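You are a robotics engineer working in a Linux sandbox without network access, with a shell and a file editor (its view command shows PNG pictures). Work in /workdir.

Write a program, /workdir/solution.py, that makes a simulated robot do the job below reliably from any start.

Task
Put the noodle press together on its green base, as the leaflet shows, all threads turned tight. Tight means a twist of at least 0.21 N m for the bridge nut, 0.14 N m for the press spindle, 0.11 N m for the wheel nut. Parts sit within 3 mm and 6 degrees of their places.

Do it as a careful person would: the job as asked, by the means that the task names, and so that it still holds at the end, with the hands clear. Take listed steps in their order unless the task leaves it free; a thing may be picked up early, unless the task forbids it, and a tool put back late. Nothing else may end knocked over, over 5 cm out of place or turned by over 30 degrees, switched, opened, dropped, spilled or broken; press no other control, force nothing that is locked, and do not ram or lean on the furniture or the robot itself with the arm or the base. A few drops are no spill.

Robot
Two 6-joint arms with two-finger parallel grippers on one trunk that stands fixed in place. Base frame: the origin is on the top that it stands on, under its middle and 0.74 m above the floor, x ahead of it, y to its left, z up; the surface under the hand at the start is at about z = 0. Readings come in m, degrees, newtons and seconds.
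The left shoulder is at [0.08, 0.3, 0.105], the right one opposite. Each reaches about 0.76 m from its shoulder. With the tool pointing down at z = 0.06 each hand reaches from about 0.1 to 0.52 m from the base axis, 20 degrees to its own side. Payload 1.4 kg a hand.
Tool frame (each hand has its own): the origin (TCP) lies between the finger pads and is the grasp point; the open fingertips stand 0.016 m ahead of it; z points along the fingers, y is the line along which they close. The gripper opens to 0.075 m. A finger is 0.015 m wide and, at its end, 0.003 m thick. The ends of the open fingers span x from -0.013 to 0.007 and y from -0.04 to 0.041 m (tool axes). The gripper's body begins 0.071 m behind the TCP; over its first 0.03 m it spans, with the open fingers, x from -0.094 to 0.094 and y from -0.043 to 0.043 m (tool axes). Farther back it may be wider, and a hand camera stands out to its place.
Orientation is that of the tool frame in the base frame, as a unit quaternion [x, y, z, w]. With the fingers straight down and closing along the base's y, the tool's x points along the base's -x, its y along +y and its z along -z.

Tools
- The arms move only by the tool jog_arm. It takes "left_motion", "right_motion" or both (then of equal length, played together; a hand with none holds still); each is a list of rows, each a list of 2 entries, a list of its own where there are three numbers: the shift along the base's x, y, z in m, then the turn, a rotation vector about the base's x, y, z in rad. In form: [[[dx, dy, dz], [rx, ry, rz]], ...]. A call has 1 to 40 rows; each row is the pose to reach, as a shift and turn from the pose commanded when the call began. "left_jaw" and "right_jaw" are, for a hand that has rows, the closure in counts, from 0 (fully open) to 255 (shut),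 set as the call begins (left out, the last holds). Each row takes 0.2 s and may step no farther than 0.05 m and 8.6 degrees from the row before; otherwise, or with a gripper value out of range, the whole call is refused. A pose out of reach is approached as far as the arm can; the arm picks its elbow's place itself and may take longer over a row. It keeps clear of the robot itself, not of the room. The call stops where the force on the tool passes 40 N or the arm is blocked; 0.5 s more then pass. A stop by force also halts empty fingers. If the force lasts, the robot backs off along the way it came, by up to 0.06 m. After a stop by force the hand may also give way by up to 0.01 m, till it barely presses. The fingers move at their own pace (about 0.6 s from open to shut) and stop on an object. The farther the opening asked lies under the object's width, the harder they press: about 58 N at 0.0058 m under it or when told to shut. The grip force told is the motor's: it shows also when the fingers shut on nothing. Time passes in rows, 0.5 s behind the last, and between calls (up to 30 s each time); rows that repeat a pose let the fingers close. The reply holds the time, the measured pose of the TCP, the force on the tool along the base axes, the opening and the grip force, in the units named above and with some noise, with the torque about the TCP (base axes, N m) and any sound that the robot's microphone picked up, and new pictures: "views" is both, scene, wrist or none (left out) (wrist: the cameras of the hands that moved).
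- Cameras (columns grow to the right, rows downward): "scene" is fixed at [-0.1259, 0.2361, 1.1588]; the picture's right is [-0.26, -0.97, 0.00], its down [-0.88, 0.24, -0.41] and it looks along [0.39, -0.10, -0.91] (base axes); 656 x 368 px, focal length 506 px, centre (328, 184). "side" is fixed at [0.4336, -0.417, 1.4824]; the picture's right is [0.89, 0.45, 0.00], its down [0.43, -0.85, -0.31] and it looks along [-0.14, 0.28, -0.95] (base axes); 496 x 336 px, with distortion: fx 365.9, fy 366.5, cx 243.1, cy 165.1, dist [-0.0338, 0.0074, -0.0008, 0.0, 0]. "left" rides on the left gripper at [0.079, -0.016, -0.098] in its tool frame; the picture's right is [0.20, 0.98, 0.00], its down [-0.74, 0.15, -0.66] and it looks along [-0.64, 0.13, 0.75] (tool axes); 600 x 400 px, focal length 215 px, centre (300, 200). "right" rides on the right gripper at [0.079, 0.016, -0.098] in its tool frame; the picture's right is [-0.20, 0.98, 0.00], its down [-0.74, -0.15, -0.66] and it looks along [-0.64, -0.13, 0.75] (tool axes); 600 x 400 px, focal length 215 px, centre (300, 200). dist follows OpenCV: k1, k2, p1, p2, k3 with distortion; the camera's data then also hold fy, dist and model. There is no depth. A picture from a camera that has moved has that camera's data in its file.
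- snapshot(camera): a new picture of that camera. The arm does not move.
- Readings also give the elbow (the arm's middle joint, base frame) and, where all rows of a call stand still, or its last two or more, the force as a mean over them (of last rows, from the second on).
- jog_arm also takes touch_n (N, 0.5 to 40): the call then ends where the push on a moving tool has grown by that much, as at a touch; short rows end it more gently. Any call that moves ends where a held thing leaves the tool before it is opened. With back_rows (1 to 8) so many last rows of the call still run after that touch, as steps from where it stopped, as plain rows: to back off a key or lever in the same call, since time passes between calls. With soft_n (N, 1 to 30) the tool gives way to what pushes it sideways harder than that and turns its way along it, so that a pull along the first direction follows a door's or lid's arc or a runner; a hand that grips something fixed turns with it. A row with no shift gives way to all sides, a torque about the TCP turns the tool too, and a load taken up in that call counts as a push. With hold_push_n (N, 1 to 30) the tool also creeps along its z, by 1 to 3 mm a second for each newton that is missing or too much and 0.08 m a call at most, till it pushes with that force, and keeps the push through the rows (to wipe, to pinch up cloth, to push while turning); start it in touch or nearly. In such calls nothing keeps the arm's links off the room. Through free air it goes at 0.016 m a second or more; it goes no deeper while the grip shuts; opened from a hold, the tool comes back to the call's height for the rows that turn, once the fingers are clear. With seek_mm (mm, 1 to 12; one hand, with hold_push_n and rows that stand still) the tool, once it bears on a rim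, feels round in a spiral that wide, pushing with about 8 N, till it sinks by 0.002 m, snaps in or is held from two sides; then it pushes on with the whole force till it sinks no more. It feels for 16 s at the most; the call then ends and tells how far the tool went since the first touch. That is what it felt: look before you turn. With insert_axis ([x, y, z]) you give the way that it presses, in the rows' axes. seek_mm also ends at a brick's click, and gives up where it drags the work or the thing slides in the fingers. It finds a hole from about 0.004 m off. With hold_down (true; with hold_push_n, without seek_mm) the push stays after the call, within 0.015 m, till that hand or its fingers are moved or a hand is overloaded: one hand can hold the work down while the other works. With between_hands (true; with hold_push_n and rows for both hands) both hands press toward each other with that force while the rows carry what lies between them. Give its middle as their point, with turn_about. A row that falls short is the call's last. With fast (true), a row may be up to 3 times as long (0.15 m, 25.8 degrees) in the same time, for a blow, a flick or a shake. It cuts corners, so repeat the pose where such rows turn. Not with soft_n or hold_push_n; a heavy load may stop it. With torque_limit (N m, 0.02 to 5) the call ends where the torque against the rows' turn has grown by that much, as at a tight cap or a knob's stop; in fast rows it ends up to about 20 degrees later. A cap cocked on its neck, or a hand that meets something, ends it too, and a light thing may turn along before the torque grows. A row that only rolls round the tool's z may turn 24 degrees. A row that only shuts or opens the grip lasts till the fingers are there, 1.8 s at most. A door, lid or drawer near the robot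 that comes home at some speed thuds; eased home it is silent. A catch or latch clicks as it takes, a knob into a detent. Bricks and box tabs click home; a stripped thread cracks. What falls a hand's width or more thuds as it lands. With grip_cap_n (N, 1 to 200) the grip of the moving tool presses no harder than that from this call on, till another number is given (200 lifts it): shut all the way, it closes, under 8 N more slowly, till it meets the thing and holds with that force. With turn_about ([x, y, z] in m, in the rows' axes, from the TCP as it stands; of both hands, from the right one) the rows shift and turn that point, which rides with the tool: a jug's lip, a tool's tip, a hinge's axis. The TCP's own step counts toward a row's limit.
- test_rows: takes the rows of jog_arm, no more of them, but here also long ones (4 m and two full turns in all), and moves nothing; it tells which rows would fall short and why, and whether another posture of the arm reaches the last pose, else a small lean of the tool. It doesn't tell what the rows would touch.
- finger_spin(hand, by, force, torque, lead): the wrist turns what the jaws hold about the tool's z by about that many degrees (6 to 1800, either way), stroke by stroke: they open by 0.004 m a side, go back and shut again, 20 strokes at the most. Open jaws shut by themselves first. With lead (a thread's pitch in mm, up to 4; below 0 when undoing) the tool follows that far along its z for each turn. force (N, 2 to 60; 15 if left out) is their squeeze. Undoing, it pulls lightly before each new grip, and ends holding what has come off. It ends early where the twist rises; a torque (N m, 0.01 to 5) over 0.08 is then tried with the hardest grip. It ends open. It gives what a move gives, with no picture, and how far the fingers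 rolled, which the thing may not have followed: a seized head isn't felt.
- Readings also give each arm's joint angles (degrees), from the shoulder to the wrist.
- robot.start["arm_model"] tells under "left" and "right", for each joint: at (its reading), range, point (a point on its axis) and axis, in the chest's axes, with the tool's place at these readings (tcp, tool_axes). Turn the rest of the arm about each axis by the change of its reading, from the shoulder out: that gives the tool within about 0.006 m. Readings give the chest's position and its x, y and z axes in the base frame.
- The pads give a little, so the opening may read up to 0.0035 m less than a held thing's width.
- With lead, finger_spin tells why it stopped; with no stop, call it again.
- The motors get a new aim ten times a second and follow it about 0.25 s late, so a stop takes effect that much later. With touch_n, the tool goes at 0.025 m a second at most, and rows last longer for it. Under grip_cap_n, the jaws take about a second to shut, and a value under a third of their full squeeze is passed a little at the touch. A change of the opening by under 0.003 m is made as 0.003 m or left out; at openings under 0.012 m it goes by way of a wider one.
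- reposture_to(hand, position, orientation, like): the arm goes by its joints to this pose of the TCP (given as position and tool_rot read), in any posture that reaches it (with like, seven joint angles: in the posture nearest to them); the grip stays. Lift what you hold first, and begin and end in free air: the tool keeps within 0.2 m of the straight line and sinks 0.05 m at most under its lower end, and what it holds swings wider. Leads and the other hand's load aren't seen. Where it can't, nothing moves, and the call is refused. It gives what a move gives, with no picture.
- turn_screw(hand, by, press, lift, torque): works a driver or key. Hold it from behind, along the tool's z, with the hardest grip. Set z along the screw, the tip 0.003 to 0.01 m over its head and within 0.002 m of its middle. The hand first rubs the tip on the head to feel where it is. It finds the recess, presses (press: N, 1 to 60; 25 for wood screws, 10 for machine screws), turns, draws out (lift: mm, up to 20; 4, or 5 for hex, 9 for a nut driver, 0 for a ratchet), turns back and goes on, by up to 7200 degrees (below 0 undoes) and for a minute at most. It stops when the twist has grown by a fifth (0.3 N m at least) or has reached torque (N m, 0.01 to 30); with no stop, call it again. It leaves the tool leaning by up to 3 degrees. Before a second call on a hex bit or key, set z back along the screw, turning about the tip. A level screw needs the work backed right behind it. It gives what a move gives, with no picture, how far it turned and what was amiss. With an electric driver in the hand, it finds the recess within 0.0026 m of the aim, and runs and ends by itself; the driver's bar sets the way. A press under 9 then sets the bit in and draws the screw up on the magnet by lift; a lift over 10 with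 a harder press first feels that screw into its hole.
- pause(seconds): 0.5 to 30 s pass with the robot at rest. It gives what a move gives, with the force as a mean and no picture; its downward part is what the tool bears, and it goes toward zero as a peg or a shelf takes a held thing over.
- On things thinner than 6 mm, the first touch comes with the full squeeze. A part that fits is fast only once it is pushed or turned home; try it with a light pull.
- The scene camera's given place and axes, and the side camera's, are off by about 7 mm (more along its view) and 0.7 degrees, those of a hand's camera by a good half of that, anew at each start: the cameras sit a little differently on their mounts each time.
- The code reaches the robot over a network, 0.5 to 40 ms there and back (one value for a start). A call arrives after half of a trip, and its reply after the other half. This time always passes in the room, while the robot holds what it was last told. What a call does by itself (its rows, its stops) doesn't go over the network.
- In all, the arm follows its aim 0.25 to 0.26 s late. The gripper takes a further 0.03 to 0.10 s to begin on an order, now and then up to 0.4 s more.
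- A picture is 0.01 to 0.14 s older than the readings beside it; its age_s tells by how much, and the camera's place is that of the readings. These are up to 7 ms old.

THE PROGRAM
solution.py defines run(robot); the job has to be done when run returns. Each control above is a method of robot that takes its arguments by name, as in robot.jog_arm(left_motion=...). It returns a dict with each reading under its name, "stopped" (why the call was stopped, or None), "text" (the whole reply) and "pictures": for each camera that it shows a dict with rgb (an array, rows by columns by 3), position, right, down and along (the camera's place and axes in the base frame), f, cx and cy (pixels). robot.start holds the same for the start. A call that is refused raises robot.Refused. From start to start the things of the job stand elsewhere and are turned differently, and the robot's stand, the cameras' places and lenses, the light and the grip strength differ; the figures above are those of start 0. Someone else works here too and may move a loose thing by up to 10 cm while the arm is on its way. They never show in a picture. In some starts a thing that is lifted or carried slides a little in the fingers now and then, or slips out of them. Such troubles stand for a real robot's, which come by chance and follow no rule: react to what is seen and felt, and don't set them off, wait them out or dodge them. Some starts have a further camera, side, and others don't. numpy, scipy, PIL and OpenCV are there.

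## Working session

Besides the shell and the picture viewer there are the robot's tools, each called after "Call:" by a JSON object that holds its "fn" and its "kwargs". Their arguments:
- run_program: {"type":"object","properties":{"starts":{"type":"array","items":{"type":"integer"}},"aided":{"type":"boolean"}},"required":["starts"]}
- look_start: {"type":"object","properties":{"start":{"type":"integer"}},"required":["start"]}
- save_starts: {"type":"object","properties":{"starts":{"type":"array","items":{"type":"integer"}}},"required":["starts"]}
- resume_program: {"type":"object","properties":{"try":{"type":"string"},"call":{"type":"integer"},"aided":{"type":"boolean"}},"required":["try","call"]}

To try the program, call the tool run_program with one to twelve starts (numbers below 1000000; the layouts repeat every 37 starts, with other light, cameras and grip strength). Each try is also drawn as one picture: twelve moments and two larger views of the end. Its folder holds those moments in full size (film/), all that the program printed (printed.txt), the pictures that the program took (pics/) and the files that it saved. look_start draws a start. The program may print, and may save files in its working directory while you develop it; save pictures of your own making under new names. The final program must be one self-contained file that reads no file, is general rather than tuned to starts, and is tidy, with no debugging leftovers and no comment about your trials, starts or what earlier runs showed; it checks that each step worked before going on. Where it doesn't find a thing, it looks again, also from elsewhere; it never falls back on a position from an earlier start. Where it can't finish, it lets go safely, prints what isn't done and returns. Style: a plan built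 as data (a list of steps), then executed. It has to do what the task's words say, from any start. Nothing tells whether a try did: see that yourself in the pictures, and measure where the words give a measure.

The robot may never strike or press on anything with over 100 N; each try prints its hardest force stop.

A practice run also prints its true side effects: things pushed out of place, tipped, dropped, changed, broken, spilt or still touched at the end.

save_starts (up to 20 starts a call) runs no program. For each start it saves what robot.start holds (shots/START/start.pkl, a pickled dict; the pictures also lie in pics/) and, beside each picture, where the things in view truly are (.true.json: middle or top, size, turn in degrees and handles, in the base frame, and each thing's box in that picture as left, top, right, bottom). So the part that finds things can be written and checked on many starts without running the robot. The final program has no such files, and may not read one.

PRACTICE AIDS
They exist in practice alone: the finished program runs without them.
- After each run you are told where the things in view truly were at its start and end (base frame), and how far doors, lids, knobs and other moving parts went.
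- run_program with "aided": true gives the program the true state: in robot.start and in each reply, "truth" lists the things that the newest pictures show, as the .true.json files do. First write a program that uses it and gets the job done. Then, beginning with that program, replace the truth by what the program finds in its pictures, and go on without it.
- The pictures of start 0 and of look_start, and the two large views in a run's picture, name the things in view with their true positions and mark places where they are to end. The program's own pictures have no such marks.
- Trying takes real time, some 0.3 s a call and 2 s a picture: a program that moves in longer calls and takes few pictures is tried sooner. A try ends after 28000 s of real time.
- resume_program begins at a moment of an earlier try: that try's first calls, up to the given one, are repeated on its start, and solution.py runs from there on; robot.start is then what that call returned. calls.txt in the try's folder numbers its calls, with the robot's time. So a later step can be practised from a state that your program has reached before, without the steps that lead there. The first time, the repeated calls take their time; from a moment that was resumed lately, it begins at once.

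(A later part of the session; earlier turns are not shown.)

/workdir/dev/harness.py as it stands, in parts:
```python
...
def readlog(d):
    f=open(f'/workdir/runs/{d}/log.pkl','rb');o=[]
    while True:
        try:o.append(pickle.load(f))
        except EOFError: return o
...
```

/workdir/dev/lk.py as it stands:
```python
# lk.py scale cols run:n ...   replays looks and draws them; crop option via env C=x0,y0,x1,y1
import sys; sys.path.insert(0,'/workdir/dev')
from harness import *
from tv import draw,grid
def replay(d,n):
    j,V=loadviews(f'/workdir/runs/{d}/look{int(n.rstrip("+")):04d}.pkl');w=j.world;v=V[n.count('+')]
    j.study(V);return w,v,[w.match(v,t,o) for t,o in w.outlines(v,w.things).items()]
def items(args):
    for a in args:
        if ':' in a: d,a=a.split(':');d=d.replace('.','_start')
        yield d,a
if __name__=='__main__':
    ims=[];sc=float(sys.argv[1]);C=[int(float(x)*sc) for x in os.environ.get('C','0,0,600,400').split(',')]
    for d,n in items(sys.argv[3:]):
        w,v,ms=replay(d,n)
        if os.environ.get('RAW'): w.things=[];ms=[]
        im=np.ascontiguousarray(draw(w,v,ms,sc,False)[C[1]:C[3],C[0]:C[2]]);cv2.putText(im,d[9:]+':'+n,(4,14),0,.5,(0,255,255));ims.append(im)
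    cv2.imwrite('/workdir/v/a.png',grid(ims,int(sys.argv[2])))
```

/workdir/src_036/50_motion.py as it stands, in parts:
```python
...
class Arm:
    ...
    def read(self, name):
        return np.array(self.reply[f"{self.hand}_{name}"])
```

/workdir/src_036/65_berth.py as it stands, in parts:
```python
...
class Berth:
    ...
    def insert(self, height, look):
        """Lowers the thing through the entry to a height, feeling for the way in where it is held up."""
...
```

View /workdir/v/a.png

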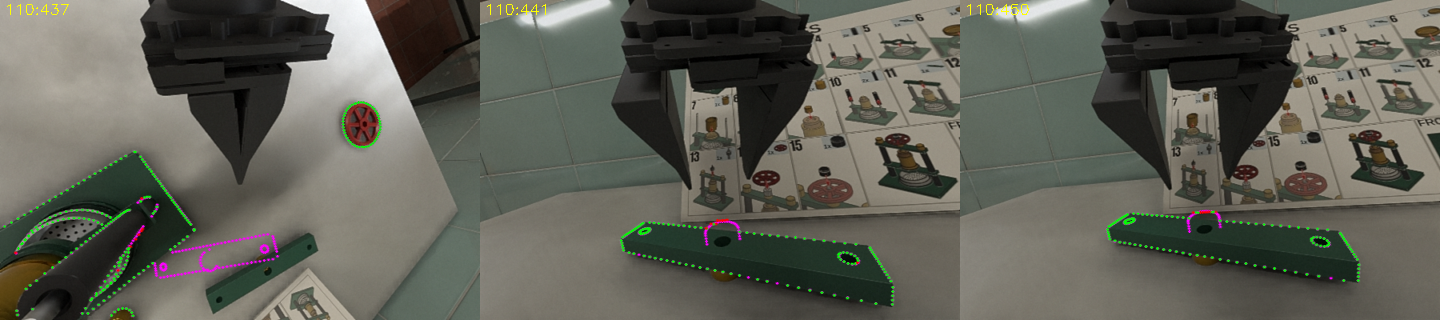

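```bash
cd /workdir && cat dev/calls.py; cat dev/harness.py
```

```text
# calls.py run.start a b
import sys; sys.path.insert(0,'/workdir/dev')
from harness import *
L=readlog(sys.argv[1].replace('.','_start'));t=0
for n,name,k,r in L:
    if 'time' not in r: continue
    if int(sys.argv[2])<=n<=int(sys.argv[3]) and (len(sys.argv)<5 or n%int(sys.argv[4])==int(sys.argv[2])%int(sys.argv[4])):
        h='left' if 'left_motion' in k else 'right';m=np.array(k.get(h+'_motion',[[[0]*3]*2]))
        print(n,h[0],len(m),round(r['time']-t,1),six(m[-1].ravel())[[0,1,2,5]],mm(r[h+'_position']),'F',r[h+'_force'],'Tz',r[h+'_torque'][2],mm(r[h+'_gripper_width']),r[h+'_finger_force'],*[f'{a[-5:]}={v if not isinstance(v,float) else round(v,2)}' for a,v in k.items() if 'motion' not in a],'' if r.get('views') or 'views' in k else extra(r)[:80])
    t=r['time']
import pickle, sys, os, time, io, traceback
import lib
from lib import *
np.set_printoptions(suppress=True,linewidth=200)
Job.wanted=None;Job.views=[]
class Rec:
    def __init__(s,robot,n=0): s.robot=robot;s.n=n;s.log=[];s.start=robot.start;s.Refused=robot.Refused;s.truth=robot.start.get('truth');s.last=robot.start
    def __getattr__(s,name):
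        if name.startswith('__'): raise AttributeError(name)
        def call(**k):
            t=time.time();r=getattr(s.robot,name)(**k);s.n+=1;r['wall']=(t,time.time()-t)
            if r.get('pictures') and 'truth' in r: s.truth=r['truth']
            if 'time' in r: s.last=r
            if name=='jog_arm' and extra(r) and not r['pictures']: note(s.n,'!!',extra(r)[:200])
            with open('log.pkl','ab') as f: pickle.dump((s.n,name,k,{a:b for a,b in r.items() if a!='pictures'}),f)
            return r
        return call
class P(pickle.Pickler):
    def persistent_id(s,o): return 'robot' if isinstance(o,Rec) or (isinstance(o,type) and o.__name__=='Refused') else None
class U(pickle.Unpickler):
    robot=None
    def persistent_load(s,i): return s.robot
def dump(o,f):
    with open(f,'wb') as g: P(g).dump(o)
def undump(f,robot=None):
    u=U(open(f,'rb'));u.robot=robot;return u.load()
def readlog(d):
    f=open(f'/workdir/runs/{d}/log.pkl','rb');o=[]
    while True:
        try:o.append(pickle.load(f))
        except EOFError: return o
def note(*a):
    with open('notes.txt','a') as f: print(*a,file=f)
def mm(v): return (np.asarray(v)*1000).round(1)
def six(s): return np.r_[s[:3]*1000,s[3:]/DEG].round(1)
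def slim(v):
    import copy
    u=copy.copy(v);u.white=np.float32(v.raw.reshape(-1,3).max(0)/v.rgb.reshape(-1,3).max(0));u.rgb=u.open=None;return u
def fat(w,v):
    v.develop(v.white);v.mask_gripper(w.mount(v.camera) if v.camera in SIDE else None);return v
def dumpviews(s,views,name):
    k=s.world.kept,getattr(s,'views',[]);s.world.kept=s.views=[];dump((s,[slim(v) for v in views]),name);s.world.kept,s.views=k
def loadviews(f):
    j,V=undump(f);return j,[fat(j.world,v) for v in V]
def wrap_method(cls,name,after=None,before=None):
    old=getattr(cls,name)
    def new(s,*a,**k):
        if before: before(s,*a)
        r=old(s,*a,**k)
        if after: after(s,r,*a)
        return r
    setattr(cls,name,new)
def say(b,tag):
    arm=b.arm;r=arm.reply;h=arm.hand
    note(arm.robot.n,tag,mm(b.offset),round(b.swung/DEG),r[h+'_force'],r[h+'_torque'][2],mm(r[h+'_gripper_width']),r[h+'_finger_force'])
def tilt(hold): return round(np.degrees(np.arccos(-hold.pose[2,2]))*-np.sign(hold.pose[2,0]+1e-9))
def trace():
    lib.print=lambda *a:note('TROUBLE',*a)
    old=Job.study
    def study(s,views):
        n=s.robot.n;dumpviews(s,views,f'look{n:04d}.pkl');f=getattr(s,'focus',None);b=f and s.world.local(f);A={t:(t.anchor,s.world.local(t)) for t in s.world.things}
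        r=old(s,views);M=[(t.kind,mm((s.world.local(t)-A[t][1])[:2,3]).tolist()) for t in A if t is not f and length((s.world.local(t)-A[t][1])[:3,3])>0.006]
        note(n,'look',''.join(v.camera[0] for v in views),'sup %.2f'%r.get(f,-1),'base %.2f'%r.get(s.world.the('base'),-1),f and six(step_between(b,s.world.local(f))),'ALT' if f and A[f][0] is not f.anchor else '',*(['OTHERS',M] if M else []))
        return r
    Job.study=study
    om=lib.map_table
    def mt(w,V):
        j=Job.__new__(Job);j.world=w;dumpviews(j,V,'survey.pkl');return om(w,V)
    lib.map_table=mt
    wrap_method(Job,'survey',lambda s,r:(note('lost',[t.kind for t in s.world.things if t.lost]),save(s,'survey')))
    wrap_method(Job,'do',lambda s,r,step:(note('PLACED',step.kind,mm(middle_of(step.kind,s.world.pose(s.wanted))-middle_of(step.kind,s.place_of(step))),[t for t in tr(s,step.kind) if t[2][0]>0.01]),save(s,'done %d'%PLAN.index(step))),lambda s,step:note('STEP',PLAN.index(step),step.kind))
    for m in ('take','fit','screw'): wrap_method(Job,m,None,lambda s,step,thing,*a:setattr(s,'focus',thing))
    wrap_method(Job,'screw',None,lambda s,*a:save(s,'screw'))
    wrap_method(Job,'find',lambda s,r,t:note(s.robot.n,'FOUND',middle_of(t.kind,s.world.pose(t)).round(3),s.world.pose(t)[:3,2].round(2),tr(s,t.kind)),lambda s,t:(note(s.robot.n,'FIND'),save(s,'find')))
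    wrap_method(Job,'pick',lambda s,r,t,x:save(s,'picked %.1f'%mm(s.arms[x.hand].opening)),lambda s,t,x:note(s.robot.n,'choose',x.hand,tilt(x.hold),'' if x.goal is None else x.goal[:2,3].round(2)))
    wrap_method(Berth,'insert',lambda b,r,*a:say(b,'inserted'))
    off=lambda b,p:mm(middle_of(b.thing.kind,b.world.pose(b.thing))-middle_of(b.thing.kind,p))
    wrap_method(Berth,'centre',lambda b,r,p:note(b.arm.robot.n,'centred',b.was,off(b,p),b.arm.read('force')),lambda b,p:setattr(b,'was',off(b,p)))
    wrap_method(Berth,'key',lambda b,r:say(b,'keyed'))
    wrap_method(Berth,'start_thread',lambda b,r:say(b,'pulled'))
    wrap_method(Berth,'tighten',lambda b,r,*a:say(b,'TIGHT %.0f'%(r/DEG)),lambda b,*a:note('stroke',b.arm.hand,tilt(b.arm.hold),round(b.stroke/DEG)))
    wrap_method(Berth,'swing',lambda b,r,a,e,*x:a==0 and -e<b.stroke and note(b.arm.robot.n,'twist %.2f'%b.arm.read('torque')[2],b.arm.read('finger_force')))
    wrap_method(Berth,'feel',lambda b,r:say(b,'FELT %s'%mm(b.heights)),lambda b:say(b,'FEEL %s'%mm(b.heights)))
    wrap_method(Berth,'withdraw',lambda b,r:say(b,'WITHDRAWN %s'%r))
    wrap_method(Job,'tow',None,lambda s,t,x:note(s.robot.n,'TOW',x.hand,s.world.pose(t)[:2,3].round(3),x.goal[:2,3].round(3)))
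    wrap_method(Job,'find_on_base',lambda s,r,st,t:note(s.robot.n,'ON BASE',not t.lost,t.fitted,s.world.pose(t)[:3,3].round(3),tr(s,t.kind)))
    omv=lib.mark_vote
    def mv(*a): r=omv(*a);note('vote %.1f'%r);return r
    lib.mark_vote=mv
    ob=lib.follow_base
    def fb(w,*a): r=ob(w,*a);note('BASE SOUGHT',mm(r),w.pose(w.the('base'))[:2,3].round(3));return r
    lib.follow_base=fb
def save(job,tag):
    k=job.views;job.views=[];dump(job,f'state{job.robot.n:04d}.pkl');job.views=k;note(job.robot.n,'STATE',tag,'t=%.0f'%job.robot.last['time'])
def resume(robot,d,n):
    r=Rec(robot,n);job=undump(f'/workdir/runs/{d}/state{n:04d}.pkl',r);job.mishaps=Trouble,robot.Refused,ValueError;trace();return job
def tr(job,kind):
    return [(t['centre'],t['tilt'],t['foot_top_z'],t['yaw']) for t in (job.robot.truth or []) if t['name']==kind]
def extra(r):
    return ' | '.join(l for l in r['text'].split('\n') if not l.startswith(('time','left_','right_','chest','head pan','left joints','right joints','stops so far')))
def guarded(f):
    def run(robot):
        try: f(robot)
        except Exception: note(traceback.format_exc()[-900:])
    return run
```

```bash
cd /workdir/dev && cat > t42.py <<'E'
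import sys,glob; sys.path.insert(0,'/workdir/dev')
from harness import *
for d in sorted(glob.glob('/workdir/runs/0[23]*_start*')):
    name=d.split('/')[-1]
    if not os.path.exists(d+'/notes.txt') or not os.path.exists(d+'/log.pkl'): continue
    N=open(d+'/notes.txt').read().split('\n')
    if not any('slipped out' in l for l in N): continue
    L={n:(k,r) for n,nm,k,r in readlog(name)}
    for i,l in enumerate(N):
        if 'slipped out' in l:
            prev=[x for x in N[:i] if x[:1].isdigit()][-1];n=int(prev.split()[0])
            k,r=L[n];h='left' if 'left_motion' in k else 'right'
            m=np.array(k.get(h+'_motion'));row=re.search(r'row (\d+)',prev);row=int(row.group(1)) if row else -1
            p0=np.array([L[j][1][h+'_position'] for j in range(n-1,n-4,-1) if h+'_position' in L[j][1]][0])
            f=[x for x in N[i:] if 'FOUND' in x or 'ON BASE' in x][:1]
            t=re.search(r'\[\(.*',f[0]).group(0)[:110] if f and '[(' in f[0] else ''
            print(name[:3],name[9:],n,l[8:].split(':')[0],'row',row,'/',len(m),p0.round(2),np.round(r[h+'_position'],2),t)
E
python t42.py
```

```text
024 19 274 wooden plunger row 6 / 37 [ 0.37 -0.35  0.14] [ 0.36 -0.36  0.23] [([0.447, -0.375, 0.02], 90, [-0.006, 0.047])]
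024 5 227 dough barrel row 7 / 32 [ 0.14 -0.56  0.09] [ 0.3  -0.51  0.16] [([0.346, -0.484, 0.025], 88, [-0.013, 0.064])]
026 6 664 it slipped out of the fingers row 7 / 7 [ 0.22 -0.22  0.07] [ 0.22 -0.22  0.14] [([0.221, -0.16, 0.02], 90, [-0.001, 0.042], -3.0)]
026 6 682 it slipped out of the fingers row 5 / 34 [ 0.21 -0.16  0.09] [ 0.21 -0.16  0.18] [([0.228, -0.179, 0.02], 90, [-0.007, 0.047], -7.0)]
026 7 103 it slipped out of the fingers row 7 / 7 [0.14 0.25 0.09] [0.15 0.25 0.16] [([0.158, 0.16, 0.02], 90, [-0.006, 0.046], 140.0)]
026 7 618 it slipped out of the fingers row 40 / 40 [ 0.07 -0.02  0.07] [0.19 0.66 0.44] [([0.367, -0.031, 0.01], 90, [-0.004, 0.023], 91.0)]
026 7 799 it slipped out of the fingers row 6 / 6 [ 0.36 -0.02  0.02] [ 0.36 -0.02  0.07] [([0.426, -0.043, 0.01], 90, [-0.002, 0.021], 77.0)]
026 7 1163 it slipped out of the fingers row 5 / 6 [0.06 0.13 0.03] [0.06 0.13 0.07] [([0.072, 0.141, 0.007], 0, [0.0, 0.014], 163.0)]
028 10 46 it slipped out of the fingers row 6 / 6 [ 0.28 -0.3   0.02] [ 0.28 -0.3   0.06] 
028 10 592 it slipped out of the fingers row 4 / 4 [ 0.33 -0.42  0.06] [ 0.4  -0.38  0.13] 
028 10 626 it slipped out of the fingers row 17 / 31 [ 0.46 -0.32  0.06] [ 0.35 -0.42  0.2 ] 
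031 47 364 thrust pad row 6 / 21 [ 0.37 -0.47  0.07] [ 0.44 -0.36  0.13] [([0.402, -0.415, 0.009], 0, [0.0, 0.018], -20.0)]
031 47 735 press spindle row 7 / 33 [ 0.2  -0.16  0.07] [ 0.24 -0.09  0.12] [([0.229, -0.054, 0.013], 90, [-0.001, 0.027], -5.0)]
033 53 859 hand wheel row 10 / 10 [0.36 0.4  0.06] [0.34 0.28 0.08] [([0.362, 0.263, 0.006], 0, [0.0, 0.012], 5.0)]
033 53 927 hand wheel row -1 / 5 [ 0.36 -0.14  0.28] [ 0.36 -0.14  0.29] [([0.359, -0.101, 0.231], 0, [0.225, 0.237], -40.0)]
033 55 618 press spindle row 7 / 31 [ 0.33 -0.36  0.07] [ 0.38 -0.29  0.16] [([0.434, -0.2, 0.013], 90, [-0.001, 0.027], 66.0)]
033 57 582 bridge nut row 7 / 20 [ 0.27 -0.29  0.09] [ 0.32 -0.2   0.19] [([0.294, -0.184, 0.014], 88, [-0.006, 0.033], 159.0), ([0.36, 0.132, 0.207], 0, [0.197, 0.217], -41.0)]
033 57 599 bridge nut row 6 / 6 [ 0.29 -0.19  0.02] [ 0.29 -0.19  0.07] [([0.307, -0.144, 0.01], 0, [0.0, 0.02], 85.0), ([0.36, 0.132, 0.207], 0, [0.197, 0.217], -41.0)]
033 57 616 bridge nut row 6 / 6 [ 0.3  -0.16  0.04] [ 0.3  -0.15  0.08] [([0.305, -0.137, 0.01], 0, [0.0, 0.02], 80.0), ([0.36, 0.132, 0.207], 0, [0.197, 0.217], -41.0)]
034 39 1018 hand wheel row -1 / 5 [0.35 0.2  0.29] [0.35 0.2  0.3 ] [([0.36, 0.249, 0.231], 0, [0.225, 0.237], -41.0)]
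034 67 294 dough barrel row 6 / 6 [ 0.27 -0.37  0.05] [ 0.27 -0.36  0.1 ] [([0.26, -0.37, 0.03], 0, [0.0, 0.06], -110.0)]
034 72 297 thrust pad row 6 / 6 [ 0.29 -0.44  0.03] [ 0.29 -0.44  0.07] [([0.282, -0.444, 0.009], 0, [0.0, 0.018], -66.0)]
034 72 525 bridge nut row 6 / 21 [ 0.45 -0.68  0.06] [ 0.46 -0.58  0.14] [([0.36, -0.168, 0.207], 0, [0.197, 0.217], 135.0), ([0.4, -0.619, 0.01], 180, [0.0, 0.02], 158.0)]
034 72 784 hand wheel row 6 / 6 [0.5  0.15 0.02] [0.5  0.15 0.07] [([0.52, 0.177, 0.006], 0, [0.0, 0.012], 26.0)]
036 106 515 bridge nut row 8 / 24 [ 0.04 -0.54  0.07] [ 0.12 -0.53  0.1 ] [([0.36, -0.168, 0.207], 0, [0.197, 0.217], 5.0), ([0.203, -0.656, 0.01], 180, [0.0, 0.02], -105.0)]
036 106 784 bridge nut row 12 / 33 [ 0.33 -0.03  0.07] [ 0.39 -0.03  0.4 ] [([0.36, -0.168, 0.207], 0, [0.197, 0.217], 5.0), ([0.836, 0.207, 0.013], 69, [-0.004, 0.03], -177.0)]
036 110 434 press bridge row 16 / 22 [ 0.55 -0.07  0.07] [ 0.48 -0.15  0.35] [([0.552, -0.089, 0.012], 180, [0.0, 0.024], 75.0)]
036 68 332 wooden plunger row -1 / 1 [ 0.1  -0.1   0.14] [ 0.1  -0.1   0.14] [([0.031, -0.124, 0.02], 90, [-0.008, 0.049], -65.0)]
036 70 88 noodle sieve row 15 / 39 [ 0.17 -0.02  0.08] [ 0.4  -0.16  0.27] [([0.403, -0.058, 0.013], 0, [0.0, 0.026], -91.0)]
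036 70 541 bridge nut row 17 / 22 [ 0.36 -0.62  0.06] [ 0.37 -0.38  0.26] 
036 75 198 barrel yoke row 6 / 6 [0.31 0.14 0.02] [0.31 0.14 0.06] [([0.297, 0.155, 0.008], 0, [0.0, 0.016], 115.0)]
036 75 777 hand wheel row 11 / 40 [0.34 0.19 0.05] [0.37 0.05 0.32] [([0.359, 0.086, 0.006], 0, [0.0, 0.012], 147.0)]
036 75 799 hand wheel row 9 / 29 [0.38 0.03 0.05] [0.42 0.02 0.26] [([0.406, 0.083, 0.006], 0, [0.0, 0.012], 129.0)]
036 88 440 bridge nut row 6 / 6 [ 0.5  -0.18  0.03] [ 0.5  -0.18  0.08] [([0.34, -0.377, 0.01], 0, [0.0, 0.02], 41.0), ([0.503, -0.18, 0.01], 0, [0.0, 0.02], -34.0)]
```

```bash
cd /workdir && for s in 98 82; do grep -B7 -A4 "was stopped" runs/036_start$s/notes.txt | cut -c1-260; done; for s in 88 95; do grep -B5 -A22 "spindle: it isn't" runs/036_start$s/notes.txt | head -34| cut -c1-160 | grep -v STATE; done
```

```text
551 FELT [5.4] [0.9 0.5 5.4] 0 [-0.1, 0.3, 0.7] -0.02 26.7 58.3
551 inserted [0.9 0.5 5.4] 0 [-0.1, 0.3, 0.7] -0.02 26.7 58.3
552 look lr sup 0.94 base 0.80 [-0.9  0.5 -1.4 -0.8  0.8  1.4] 
554 pulled [ 0.5 -0.1  6.4] -110 [3.3, 7.4, 3.8] 0.0 27.0 57.9
558 look lr sup 0.91 base -1.00 [-0.5  0.2 -0.9 -0.4  0.2  0. ] 
559 STATE screw t=1174
562 !! right hand out of reach, approached as far as the arm can: row 19 (row 19: joint 4 at its end (1 is at the shoulder); short by 0.009 m and 7.0 degrees)
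TROUBLE bridge nut: the arm was stopped on its way
562 STATE screw t=1183
566 look lr sup 0.94 base 0.80 [-0.   0.   0.1  0.  -0.  -0. ] 
stroke right 42 110
586 twist 0.04 27.8
STEP 13 bridge nut
541 choose right 42 
545 look r sup 0.98 base -1.00 [-0.6 -1.  -0.  -0.  -0.3 -0. ] 
547 look r sup 0.91 base -1.00 [-0.  -0.2 -0.  -0.1 -0.3  0. ] 
555 look r sup 0.80 base -1.00 [-0.3 -0.1 -0.7  0.   0.1  0.1] 
555 STATE picked 27.2 t=1146
556 !! right hand out of reach, approached as far as the arm can: row 18 (row 18: joint 4 at its end (1 is at the shoulder); short by 0.003 m and 1.0 degrees)
TROUBLE bridge nut: the arm was stopped on its way
559 look lr sup 0.73 base 0.88 [-0.5  0.   0.6 -0.3 -0.4  0.2] 
561 look lr sup 0.72 base 0.86 [ 0.   0.1  0.1 -0.5 -0.1  0.3] 
565 inserted [-0.  -0.9  7.5] 0 [2.4, 1.4, 2.9] -0.01 27.2 50.5
566 look lr sup 0.68 base 0.84 [ 0.2  0.2  0.  -0.4 -0.3  0.4] 
677 look lr sup 0.71 base -1.00 [ 1.6  1.1  0.3  1.6 -2.   1.2] 
679 look lr sup 0.77 base -1.00 [ 0.6  0.2  0.1  0.3 -0.8  0.4] 
687 look lr sup 0.64 base -1.00 [-0.3 -2.5 -0.   0.   0.   0.5] ALT
688 choose right 75 
693 look r sup 0.09 base -1.00 [-0.1  0.   0.  -0.  -0.  -0. ] 
TROUBLE press spindle: it isn't where it was
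694 FIND
696 look r sup -1.00 base -1.00 [ 0.1  0.  -0.  -0.  -0.   0. ] 
699 look l sup -1.00 base 0.66 [ 0.   0.1 -0.  -0.  -0.   0. ] 
734 look rrrrrrllllllss sup -1.00 base 0.92 [-0.  -0.1  0.  -0.  -0.  -0. ] 
TROUBLE press spindle: it is nowhere to be seen
734 FIND
736 look r sup -1.00 base -1.00 [0. 0. 0. 0. 0. 0.] 
736 FOUND [ 0.384 -0.403  0.013] [ 0.51 -0.86 -0.  ] [([0.382, -0.402, 0.013], 90, [-0.003, 0.028], -148.0)]
736 choose right 105 [ 0.35 -0.38]
739 look r sup 0.44 base -1.00 [ 37.4 -67.6   0.   -0.    0.  178.6] ALT
TROUBLE press spindle: it isn't where it was
740 choose right -60 [ 0.41 -0.42]
743 look r sup 0.55 base -1.00 [-37.5  69.5  -0.   -0.    0.  178.4] ALT
TROUBLE press spindle: it isn't where it was
744 choose right 105 [ 0.28 -0.33]
747 look r sup 0.44 base -1.00 [  36.8  -69.8    0.     0.    -0.  -178.3] ALT
TROUBLE press spindle: it isn't where it was
748 choose right -60 [ 0.41 -0.42]
751 look r sup 0.48 base -1.00 [ 0.1  1.1  0.  -0.  -0.   0.7] ALT
753 look r sup 0.71 base -1.00 [-38.7  67.9  -0.   -0.    0.1 179.9] ALT
TROUBLE press spindle: it isn't where it was
754 choose right 105 [ 0.35 -0.38]
757 look r sup 0.42 base -1.00 [ 38.6 -68.9   0.   -0.    0.  179.5] ALT
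TROUBLE press spindle: it isn't where it was
758 choose right -60 [ 0.41 -0.42]
761 look r sup 0.49 base -1.00 [ -39.    69.1   -0.     0.    -0.  -178.9] ALT
PLACED bridge nut [-0.2  0.3  0.2] [([0.36, 0.068, 0.207], 0, [0.197, 0.217], 110.0), ([0.36, 0.232, 0.207], 0, [0.197, 0.217], 177.0)]
STEP 14 press spindle
606 choose right 65 
609 look r sup 0.11 base -1.00 [ 0.1 -0.   0.   0.  -0.   0. ] 
TROUBLE press spindle: it isn't where it was
610 FIND
612 look r sup -1.00 base 0.78 [ 0.2 -0.2 -0.  -0.   0.   0. ] 
616 look l sup -1.00 base -1.00 [ 0.  0. -0. -0.  0. -0.] 
651 look rrrrrrllllllss sup -1.00 base 0.90 [-0.2 -0.2 -0.  -0.   0.   0. ] 
TROUBLE press spindle: it is nowhere to be seen
651 FIND
653 look r sup -1.00 base -1.00 [-0. -0.  0.  0. -0. -0.] 
653 FOUND [ 0.135 -0.179  0.013] [-0.06 -1.   -0.  ] [([0.136, -0.177, 0.013], 90, [0.0, 0.026], 86.0)]
655 choose left 132 [ 0.2  -0.21]
659 look l sup 0.56 base -1.00 [ 1.4 -0.6 -0.   0.  -0.  -2. ] ALT
661 look l sup 0.74 base -1.00 [-2.   0.7 -0.  -0.   0.   3.3] ALT
667 look l sup 0.70 base -1.00 [ 1.4  0.3 -0.   0.4 -2.2 -0.1] 
670 look lr sup 0.58 base 0.49 [-0.3  0.7  0.9  0.5  0.2  1.2] 
672 look lr sup 0.57 base 0.41 [-0.3  1.1  0.1  0.8  0.2  1.2] ALT
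683 look lr sup 0.51 base 0.14 [ 3.4  2.8 -0.   0.   0.   3.3] ALT
686 choose right 75 
689 look r sup 0.51 base -1.00 [ 0.4 -0.2 -0.  -0.  -0.  -1.2] ALT
691 look r sup 0.47 base -1.00 [ 0.6 -0.4 -0.1  0.   0.  -0.6] ALT
695 look r sup 0.81 base -1.00 [-0.  -0.5 -0.1  0.8  1.4  0.2] 
```

```bash
cd /workdir && grep -h "!!" runs/036_start98/notes.txt | cut -c1-250 | grep -v "first touch"; grep -A14 "^761 look" runs/036_start88/notes.txt | cut -c1-150;  cd dev; python lk.py 0.8 3 036.88:693 739 743 751 753 036.95:609
```

```text
511 !! stopped in row 16 (left hand): the torque grew by the amount asked; the commanded pose is now the measured one
562 !! right hand out of reach, approached as far as the arm can: row 19 (row 19: joint 4 at its end (1 is at the shoulder); short by 0.009 m and 7.0 degrees)
608 !! stopped in row 13 (right hand): the torque grew by the amount asked; the commanded pose is now the measured one
674 !! stopped in row 4 (right hand): the force on the tool passed its limit at 40 N (the readings are from after the stop); the commanded pose is now the measured one
724 !! stopped in row 9 (left hand): the torque grew by the amount asked; the commanded pose is now the measured one
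860 !! stopped in row 8 (left hand): the torque grew by the amount asked; the commanded pose is now the measured one
761 look r sup 0.49 base -1.00 [ -39.    69.1   -0.     0.    -0.  -178.9] ALT
TROUBLE press spindle: it isn't where it was
762 choose right 105 [ 0.35 -0.38]
765 look r sup 0.41 base -1.00 [ 1.7  0.5  0.  -0.  -0.  -3. ] ALT
767 look r sup 0.48 base -1.00 [-0.2  0.4  0.  -0.  -0.  -0.3] ALT
771 look r sup 0.61 base -1.00 [-2.6  1.2  7.9  0.4 -7.6  1.4] ALT
771 STATE picked 24.8 t=1723
775 look lr sup 0.60 base 0.71 [-0.3  0.5 -4.9  0.   7.   0.5] ALT
777 look lr sup 0.64 base 0.72 [ 0.2 -0.2 -0.2 -0.1  0.1 -0.4] 
785 look lr sup 0.48 base 0.73 [-2.   0.8 -0.  -0.   0.  -1. ] ALT
786 choose right 75 
791 look r sup 0.41 base 0.74 [ 1.2 -1.8 -0.   0.  -0.   1.7] ALT
793 look r sup 0.25 base 0.61 [-0.  0.  0.  0. -0. -0.] 
797 look r sup 0.62 base 0.72 [-1.1 -0.2  2.4  0.5  0.6  0. ] 
797 STATE picked 24.8 t=1774
```

View /workdir/v/a.png

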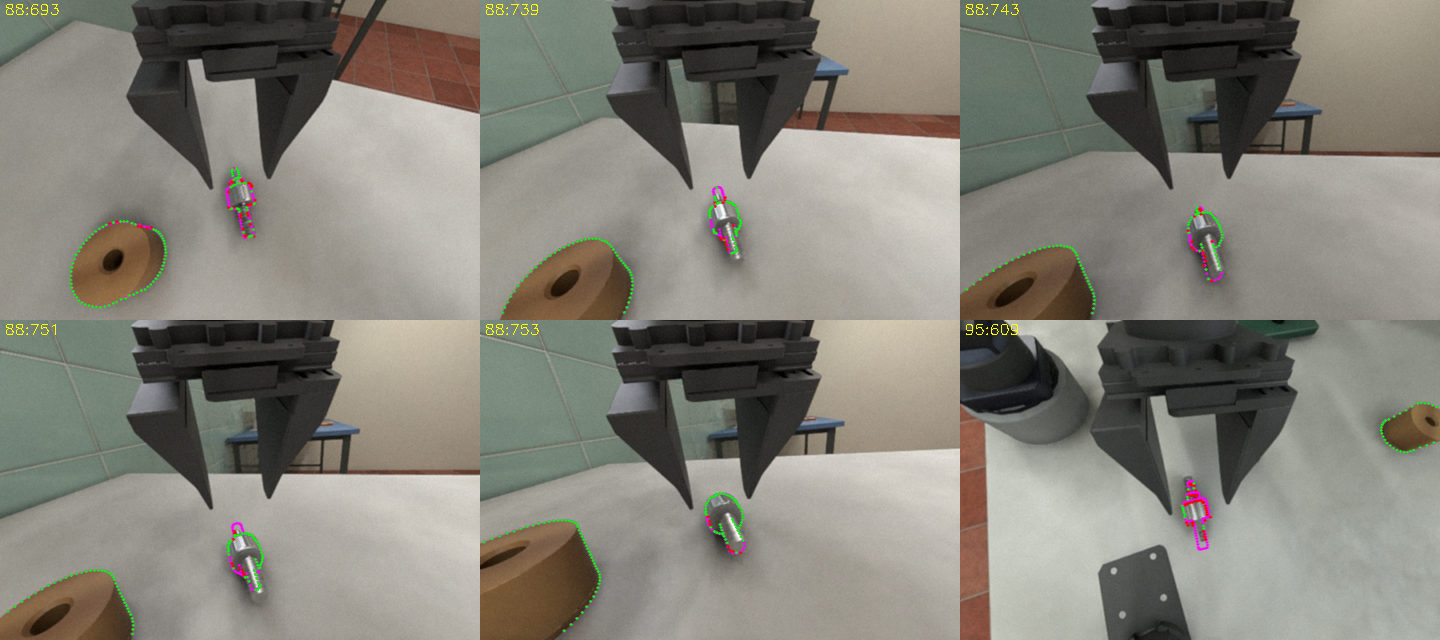

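```bash
cd /workdir && grep -n "^def \|^class \|    def " src/30_vision.py | tr '\n' ';' | sed 's/  */ /g'; echo; sed -n '/^def likeness/,/^class View/p' src/30_vision.py; sed -n '/    def match/,$p' src/30_vision.py | head -150; cat dev/lk.py; cd dev; python calls.py 036.98 672 676
```

```text
3:def camera_mount(hand):;9:def sample(image, pixels, mode=cv2.INTER_LINEAR):;18:def likeness(colour, rgb):;34:class View:;37: def __init__(self, camera, picture, stances):;46: def develop(self, white):;49: def project(self, points):;55: def rays(self, pixels):;61: def mask_gripper(self, mount):;72: def is_open(self, pixels, margin=3.0):;76: def edge_scores(self, pixels, normals, colours, reach, scale=0.0):;109:class Belief:;112: def __init__(self):;115: def __getitem__(self, key):;118: def put(self, key, spread, slope=None):;129: def observe(self, slope, miss, spread):;135: def copy(self):;140: def drop(self, *keys):;149:class Stance:;157:class Thing:;176:def levers(links):;183:def working_pose(hand):;187:def arm_doubt(hand):;196:def arm_skews(hand, error):;201:def joint_errors(hand, q, error):;205:def true_links(hand, q, error):;212:def true_joints(hand, pose, error):;219:class World:;222: def __init__(self):;232: def note(self, reply):;247: def add(self, kind, pose, spread):;253: def put(self, thing, pose, spread, on=None):;258: def lose(self, thing):;265: def present(self):;268: def the(self, kind):;271: def hand_over(self, thing, holder, spread):;277: def pinch(self, thing, points):;284: def loosen(self, thing, spread, pivot=None):;291: def arm_at(self, hand, q):;301: def tool_at(self, stance):;306: def camera_at(self, view):;312: def thing_at(self, thing, stances=None):;318: def frame_at(self, stance):;321: def mount(self, camera):;324: def local(self, thing):;327: def pose(self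, thing):;330: def tool(self, hand):;333: def view(self, camera, picture):;353: def outlines(self, view, things):;386: def robot_balls(self, view):;394: def pixel_slopes(self, view, camera, points, normals):;401: def match(self, view, thing, outline):;422: def misfit(self, match, camera=None):;430: def adjust(self, prior, matches, softness):;449: def prior(self):;452: def support(self, match):;456: def supports(self, matches):;463: def fit(self, views, things=None, prior=None, rounds=3):;473: def try_poses(self, views, thing, poses, spread, to_beat):;488: def fit_mount(self, views):;493: def outline():;513:def balls_hide(balls, eye, points):;520:def nearest_edges(offsets, score, contrast, expected, width):;
def likeness(colour, rgb):
    """How much (0 to 1) colours look like a material; the table is about (1, 1, 1)."""
    red, green, blue = rgb[..., 0], rgb[..., 1], rgb[..., 2]
    warmth, verdure = (red - blue) / (red + 0.1), (green - red) / (green + 0.1)
    if colour == "green":
        return ramp(verdure, 0.14, 0.26) * ramp((green - blue) / (green + 0.1), 0.0, 0.08)
    if colour == "dark":
        return ramp(np.maximum(red, green), 0.62, 0.42) * ramp(warmth, 0.35, 0.2) * ramp(verdure, 0.24, 0.14)
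    hue = (green - blue) / np.maximum(red - blue, 0.02)
    if colour == "red":
        return ramp(warmth, 0.25, 0.42) * ramp(hue, 0.3, 0.18)
    if colour == "wood":
        return ramp(warmth, 0.2, 0.34) * ramp(hue, 0.2, 0.32) * ramp(hue, 0.68, 0.56)
    return ramp(warmth, 0.25, 0.45) * ramp(hue, 0.46, 0.6)


class View:
    def match(self, view, thing, outline):
        """Finds the outline in the picture: first as a whole, then point by point."""
        points, pixels, normals, colours = outline
        (camera, camera_slope), (pose, slope) = self.camera_at(view), self.thing_at(thing, view.stances)
        placed, relative = carry(pose, points), (slope - camera_slope) @ self.belief.cov @ (slope - camera_slope).T
        moves = self.pixel_slopes(view, camera, np.tile(placed.mean(0), (2, 1)), np.eye(2))[1]
        doubt = moves @ relative @ moves.T + np.eye(2) * 0.7**2
        reach = int(np.clip(3 * np.sqrt(np.linalg.eigvalsh(doubt)[1]), 2, 30))
        apart = self.pixel_slopes(view, camera, placed, normals)[1] - normals @ moves
        scale = view.focal[0] / carry(inverse(camera), placed)[:, 2]
        slack = np.hypot(0.9, np.where(colours == "rim", 1.2, 0.3) * MM * scale)
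        width = np.minimum(np.hypot(1.5 * slack, 1.5 * np.sqrt((apart @ relative * apart).sum(1).clip(0))), 6)
        offsets, score, contrast = view.edge_scores(pixels, normals, colours, reach + int(2 * width.max()), np.median(scale))
        shifts = np.mgrid[-reach:reach + 1, -reach:reach + 1].reshape(2, -1).T
        shifts = shifts[length(shifts) <= reach]
        columns = np.rint(2 * (shifts @ normals.T - offsets[0])).astype(int)
        total = maximum_filter1d(score, 1 + 2 * int(np.median(width) - 1), 1)[np.arange(len(score)), columns].mean(1)
        best = shifts[np.argmax(total - 0.012 * (shifts @ np.linalg.inv(doubt) * shifts).sum(1))]
        found, weights = nearest_edges(offsets, score, contrast, normals @ best, width[:, None])
        return Match(view, thing, points, normals / slack[:, None], ((pixels * normals).sum(1) + found) / slack, weights)

    def misfit(self, match, camera=None):
        """A match's distances (px) from the believed outline, and their slopes."""
        camera, camera_slope = camera or self.camera_at(match.view)
        pose, slope = (self.thing_at(match.thing, match.view.stances) if match.thing
                       else self.tool_at(match.view.stances[match.view.camera]))
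        pixels, pull = self.pixel_slopes(match.view, camera, carry(pose, match.points), match.normals)
        return (pixels * match.normals).sum(1) - match.targets, pull, slope - camera_slope

    def adjust(self, prior, matches, softness):
        """Sets the belief to the prior (mean, information) improved by the matches."""
        for width in (3 * softness, 1.5 * softness, softness):
            information, push = prior[1].copy(), prior[1] @ (self.belief.mean - prior[0])
            cameras = {view: self.camera_at(view) for view in {match.view for match in matches}}
            for match in matches:
                miss, pull, slope = self.misfit(match, cameras[match.view])
                weights = match.weights / (1 + (miss / width) ** 2) ** 2 / 0.35**2
                # A whole outline may be seen a little shifted or swollen.
                terms = np.c_[pull, miss, match.normals, np.ones(len(miss))]
                sums = terms.T @ (terms * weights[:, None])
                sums = sums[:7, :7] - sums[:7, 7:] @ np.linalg.solve(sums[7:, 7:] + np.eye(3) / 0.15**2, sums[7:, :7])
                used = np.flatnonzero(np.abs(slope).sum(0))
                information[np.ix_(used, used)] += slope[:, used].T @ sums[:6, :6] @ slope[:, used]
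                push += slope.T @ sums[:6, 6]
            factor = cho_factor(information)
            self.belief.mean = self.belief.mean - cho_solve(factor, push)
        self.belief.cov = cho_solve(factor, np.eye(len(push)))

    def prior(self):
        return self.belief.mean.copy(), cho_solve(cho_factor(self.belief.cov), np.eye(len(self.belief.mean)))

    def support(self, match):
        """How well (0 to 1) an outline was found where it is now believed to be."""
        return float(((np.abs(self.misfit(match)[0]) < 1.0) * np.sqrt(match.weights)).mean())

    def supports(self, matches):
        """For each thing that showed well enough to tell, its support over all views."""
        sums = {}
        for match in matches:
            sums[match.thing] = sums.get(match.thing, 0) + min(len(match.points), 40) * np.array([self.support(match), 1])
        return {thing: found / count for thing, (found, count) in sums.items() if count >= 12}

    def fit(self, views, things=None, prior=None, rounds=3):
        """Improves the belief by the outlines in the views; returns the matches."""
        prior = prior or self.prior()
        for left in range(rounds)[::-1]:
            matches = [self.match(view, thing, outline)
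                       for view in views for thing, outline in self.outlines(view, things or self.present).items()]
            good = [match for match in matches if (np.sqrt(match.weights).mean() if left else self.support(match)) > 0.35]
            self.adjust(prior, good, 1.0 + 1.0 * left)
        return matches

    def try_poses(self, views, thing, poses, spread, to_beat):
        """Puts the thing at the pose (in its parent's frame) that fits the views best, if one beats that support.

        Of poses that fit about equally well it takes the first.
        """
        before, best = self.belief, (to_beat, self.belief, thing.anchor)
        for pose in poses:
            self.belief = before.copy()
            self.put(thing, pose, spread)
            support = self.supports(self.fit(views, [thing])).get(thing, 0)
            if support > best[0]:
                best = support + 0.03, self.belief, pose
        _, self.belief, thing.anchor = best
        return self.belief is not before

    def fit_mount(self, views):
        """Finds how a hand's camera sits on its gripper from the gripper's outline."""
        hand, prior = views[0].camera, self.prior()
        points, tangents = gripper_contour(hand, views[0].stances[hand].opening)

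        def outline():
            seen = inverse(self.mount(hand))
            pixels = views[0].project(carry(seen, points))
            return pixels, unit(views[0].project(carry(seen, points + 1e-4 * tangents)) - pixels)[:, ::-1] * [-1, 1]

        trials = np.mgrid[-10:10.1:1, -10:10.1:1, -16:16.1:1.6].reshape(3, -1).T * MM
        pixels = views[0].project(carry(inverse(self.mounts[hand]), points) - trials[:, None])
        shade = cv2.GaussianBlur(np.mean([np.log(view.rgb.mean(2) + 0.1) for view in views], 0), (0, 0), 2)
        rise = (sample(np.dstack(np.gradient(shade)[::-1]), pixels) * outline()[1]).sum(2)
        self.belief.mean[self.belief.index["mount", hand][:3]] = trials[np.clip(rise, -0.02, 0.06).mean(1).argmax()]
        for reach in (4, 3, 2):
            pixels, normals = outline()
            scores = [view.edge_scores(pixels, normals, np.full(len(points), "gripper"), reach) for view in views]
            offsets, score, contrast = (np.mean(values, 0) for values in zip(*scores))
            found, weights = nearest_edges(offsets, score, contrast, np.zeros(len(points)), reach)
            self.adjust(prior, [Match(views[0], None, points, normals, (pixels * normals).sum(1) + found, weights)], reach / 3)
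        for view in views:
            view.mask_gripper(self.mount(hand))


def balls_hide(balls, eye, points):
    centres = balls[:, :3] - eye
    along = unit(points - eye) @ centres.T
    return ((along > 0) & (along < length(points - eye)[:, None])
            & (length(centres) ** 2 - along**2 < balls[:, 3] ** 2)).any(1)


def nearest_edges(offsets, score, contrast, expected, width):
    """For each row the best edge near the expected offset, and its weight (0: none)."""
    peak = np.zeros(score.shape, bool)
    peak[:, 1:-1] = (contrast[:, 1:-1] > contrast[:, :-2]) & (contrast[:, 1:-1] >= contrast[:, 2:])
    merit = score * peak * np.exp(-0.5 * ((offsets - expected[:, None]) / width) ** 2)
    rows, best = np.arange(len(score)), np.clip(merit.argmax(1), 1, len(offsets) - 2)
    before, at, after = (contrast[rows, best + i] for i in (-1, 0, 1))
    fine = np.clip(0.25 * (before - after) / np.minimum(before - 2 * at + after, -1e-9), -0.5, 0.5)
    return offsets[best] + fine, np.where(merit[rows, best] > 0.15, ramp(score[rows, best], 0.25, 0.7), 0)


# lk.py scale cols run:n ...   replays looks and draws them; crop option via env C=x0,y0,x1,y1
import sys; sys.path.insert(0,'/workdir/dev')
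from harness import *
from tv import draw,grid
def replay(d,n):
    j,V=loadviews(f'/workdir/runs/{d}/look{int(n.rstrip("+")):04d}.pkl');w=j.world;v=V[n.count('+')]
    j.study(V);return w,v,[w.match(v,t,o) for t,o in w.outlines(v,w.things).items()]
def items(args):
    for a in args:
        if ':' in a: d,a=a.split(':');d=d.replace('.','_start')
        yield d,a
if __name__=='__main__':
    ims=[];sc=float(sys.argv[1]);C=[int(float(x)*sc) for x in os.environ.get('C','0,0,600,400').split(',')]
    for d,n in items(sys.argv[3:]):
        w,v,ms=replay(d,n)
        if os.environ.get('RAW'): w.things=[];ms=[]
        im=np.ascontiguousarray(draw(w,v,ms,sc,False)[C[1]:C[3],C[0]:C[2]]);cv2.putText(im,d[9:]+':'+n,(4,14),0,.5,(0,255,255));ims.append(im)
    cv2.imwrite('/workdir/v/a.png',grid(ims,int(sys.argv[2])))
672 r 1 0.8 [-0.1 -0.6 -4.5  0. ] [362.9  -5.5 241.4] F [2.4, -0.9, 3.6] Tz 0.0 24.8 57.9 
673 r 1 0.7 [-0.2 -0.5 -4.2  0. ] [362.7  -6.  230.9] F [0.5, 0.1, -0.1] Tz 0.01 24.8 58.0 
674 r 4 1.1 [ 0.2  0.2 -7.1 -0. ] [365.   -6.2 225. ] F [-0.7, -1.0, 0.6] Tz -0.02 24.8 57.7 stopped in row 4 (right hand): the force on the tool passed its limit at 40 N (t
675 l 1 0.8 [0. 0. 0. 0.] [481.9  94.3 271.7] F [0.2, 0.1, 0.0] Tz 0.03 42.1 0.0 views=wrist 
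676 r 28 7.8 [ -13.4    6.4  -15.  -119.1] [357.3  -1.4 230.1] F [-0.1, -3.5, 1.3] Tz 0.08 24.8 58.0 
```

```bash
cd /workdir && sed -n 76,106p src/30_vision.py; sed -n 353,392p src/30_vision.py; cd dev; C=250,190,350,320 python lk.py 4 3 036.88:693 036.95:609 036.88:793; cp ../v/a.png ../v/b.png;  RAW=1 C=250,190,350,320 python lk.py 4 3 036.88:693 036.95:609 036.88:793; python -c "
import cv2,numpy as np
cv2.imwrite('/workdir/v/a.png',cv2.resize(np.vstack([cv2.imread('/workdir/v/b.png'),cv2.imread('/workdir/v/a.png')]),None,fx=.8,fy=.8,interpolation=cv2.INTER_AREA))"
```

```text
    def edge_scores(self, pixels, normals, colours, reach, scale=0.0):
        """Along each normal: the offsets, how well an outline fits at each, and the contrast."""
        offsets = np.arange(-reach - 3, reach + 3.1, 0.5)
        line = pixels[:, None] + normals[:, None] * offsets[:, None]
        aside = normals[:, None, ::-1] * [0.8, -0.8]
        rgb = (sample(self.rgb, line - aside) + sample(self.rgb, line) + sample(self.rgb, line + aside)) / 3
        contrast = 2 * length(gaussian_filter1d(rgb, 1.2, axis=1, order=1))[:, 6:-6]
        score = contrast / (contrast + 0.1)
        for colour in set(colours) - {"steel"}:
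            rows = colours == colour
            if colour in ("gripper", "hole"):
                grey = rgb[rows].mean(-1)
                score[rows] *= grey[:, 9:-3] > grey[:, 3:-9]
            elif colour == "rim":
                half = int(np.clip(2.5 + 2.5 * MM * scale, 3, 6))
                grey = gaussian_filter1d(rgb[rows].mean(-1), half / 4, axis=1)
                rises = [grey - np.roll(grey, by, 1) for by in (half, -half)]
                ridge = np.maximum(0.2 * sum(rises) + 0.6 * np.minimum(*rises), 0)
                contrast[rows] = (ridge + 0.2 * np.abs(rises[0] - rises[1]))[:, 6:-6]
                score[rows] = contrast[rows] / (contrast[rows] + 0.05)
            else:
                like, bright = likeness(colour, rgb[rows]), rgb[rows].max(-1)
                inside, outside = np.maximum(like[:, 3:-9], like[:, 1:-11]), like[:, 11:-1]
                if colour == "dark":
                    # A shadow is dark too, but less so.
                    outside = outside * ramp(bright[:, 11:-1] / (bright[:, 1:-11] + 0.02), 1.7, 1.2)
                    score[rows] = contrast[rows] / (contrast[rows] + 0.13 * bright[:, 11:-1].clip(0.4, 0.77))
                score[rows] *= (0.55 + 0.45 * inside) * (1 - 0.8 * outside)
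        return offsets[6:-6], score, contrast


    def outlines(self, view, things):
        """For each thing the part of its outline that the view should show."""
        camera = self.camera_at(view)[0]
        eye, seen = camera[:3, 3], inverse(camera)
        poses = {thing: self.thing_at(thing, view.stances)[0] for thing in dict.fromkeys([*self.present, *things])}
        eyes = {thing: carry(inverse(pose), eye[None])[0] for thing, pose in poses.items()}
        ways = np.array([middle_of(thing.kind, pose) - eye for thing, pose in poses.items()])
        spans = np.array([bounding_ball(thing.kind)[1] for thing in poses]) / length(ways)
        spans = np.where(spans < 1, np.arcsin(np.minimum(spans, 1)), np.pi)
        crossing = dict(zip(poses, np.arccos(np.clip(unit(ways) @ unit(ways).T, -1, 1)) < spans + spans[:, None]))
        robot, outlines = self.robot_balls(view), {}
        for thing in [thing for thing in things if colour_of(thing.kind)]:
            pieces = SHAPES[thing.kind]
            pixel = max(length(eyes[thing] - 2 * bounding_ball(thing.kind)[0]), 0.05) / view.focal[0]
            contours = [piece_contour(piece, eyes[thing], 3 * pixel) for piece in pieces]
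            points, facing = (np.vstack(values) for values in zip(*contours))
            colours = np.repeat([piece.colour for piece in pieces], [len(contour[0]) for contour in contours])
            placed = carry(poses[thing], points)
            beside = placed + facing @ poses[thing][:3, :3].T * 1.5 * length(placed - eye)[:, None] / view.focal[0]
            pixels = view.project(carry(seen, placed))
            shown = (carry(seen, placed)[:, 2] > 0.02) & view.is_open(pixels) & ~balls_hide(robot, eye, placed)
            for other in compress(poses, crossing[thing] & shown.any()):
                local = carry(inverse(poses[other]), beside)
                for piece in SHAPES[other.kind]:
                    alike = (colours == piece.colour) & (piece.colour not in UNPAINTED)
                    if other is not thing or piece.colour != "rim":
                        shown &= piece_entry(piece, eyes[other], local) >= np.where(alike, np.inf, 1)
            if shown.sum() >= 5:
                along = view.project(carry(seen, placed + 1e-4 * unit(np.cross(beside - placed, placed - eye)))) - pixels
                normals = unit(along)[:, ::-1] * [-1, 1]
                outlines[thing] = Outline(*(values[shown] for values in (points, pixels, normals, colours)))
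        return outlines

    def robot_balls(self, view):
        balls = [MAST_BALLS[:3]]
        for hand, stance in view.stances.items():
            balls += [foot_balls(hand), arm_balls(link_poses(hand, stance.q))]
            if hand != view.camera:
                balls.append(place_balls(self.tool_at(stance)[0], hand_balls(hand, stance.opening)))
        return np.vstack(balls)
```

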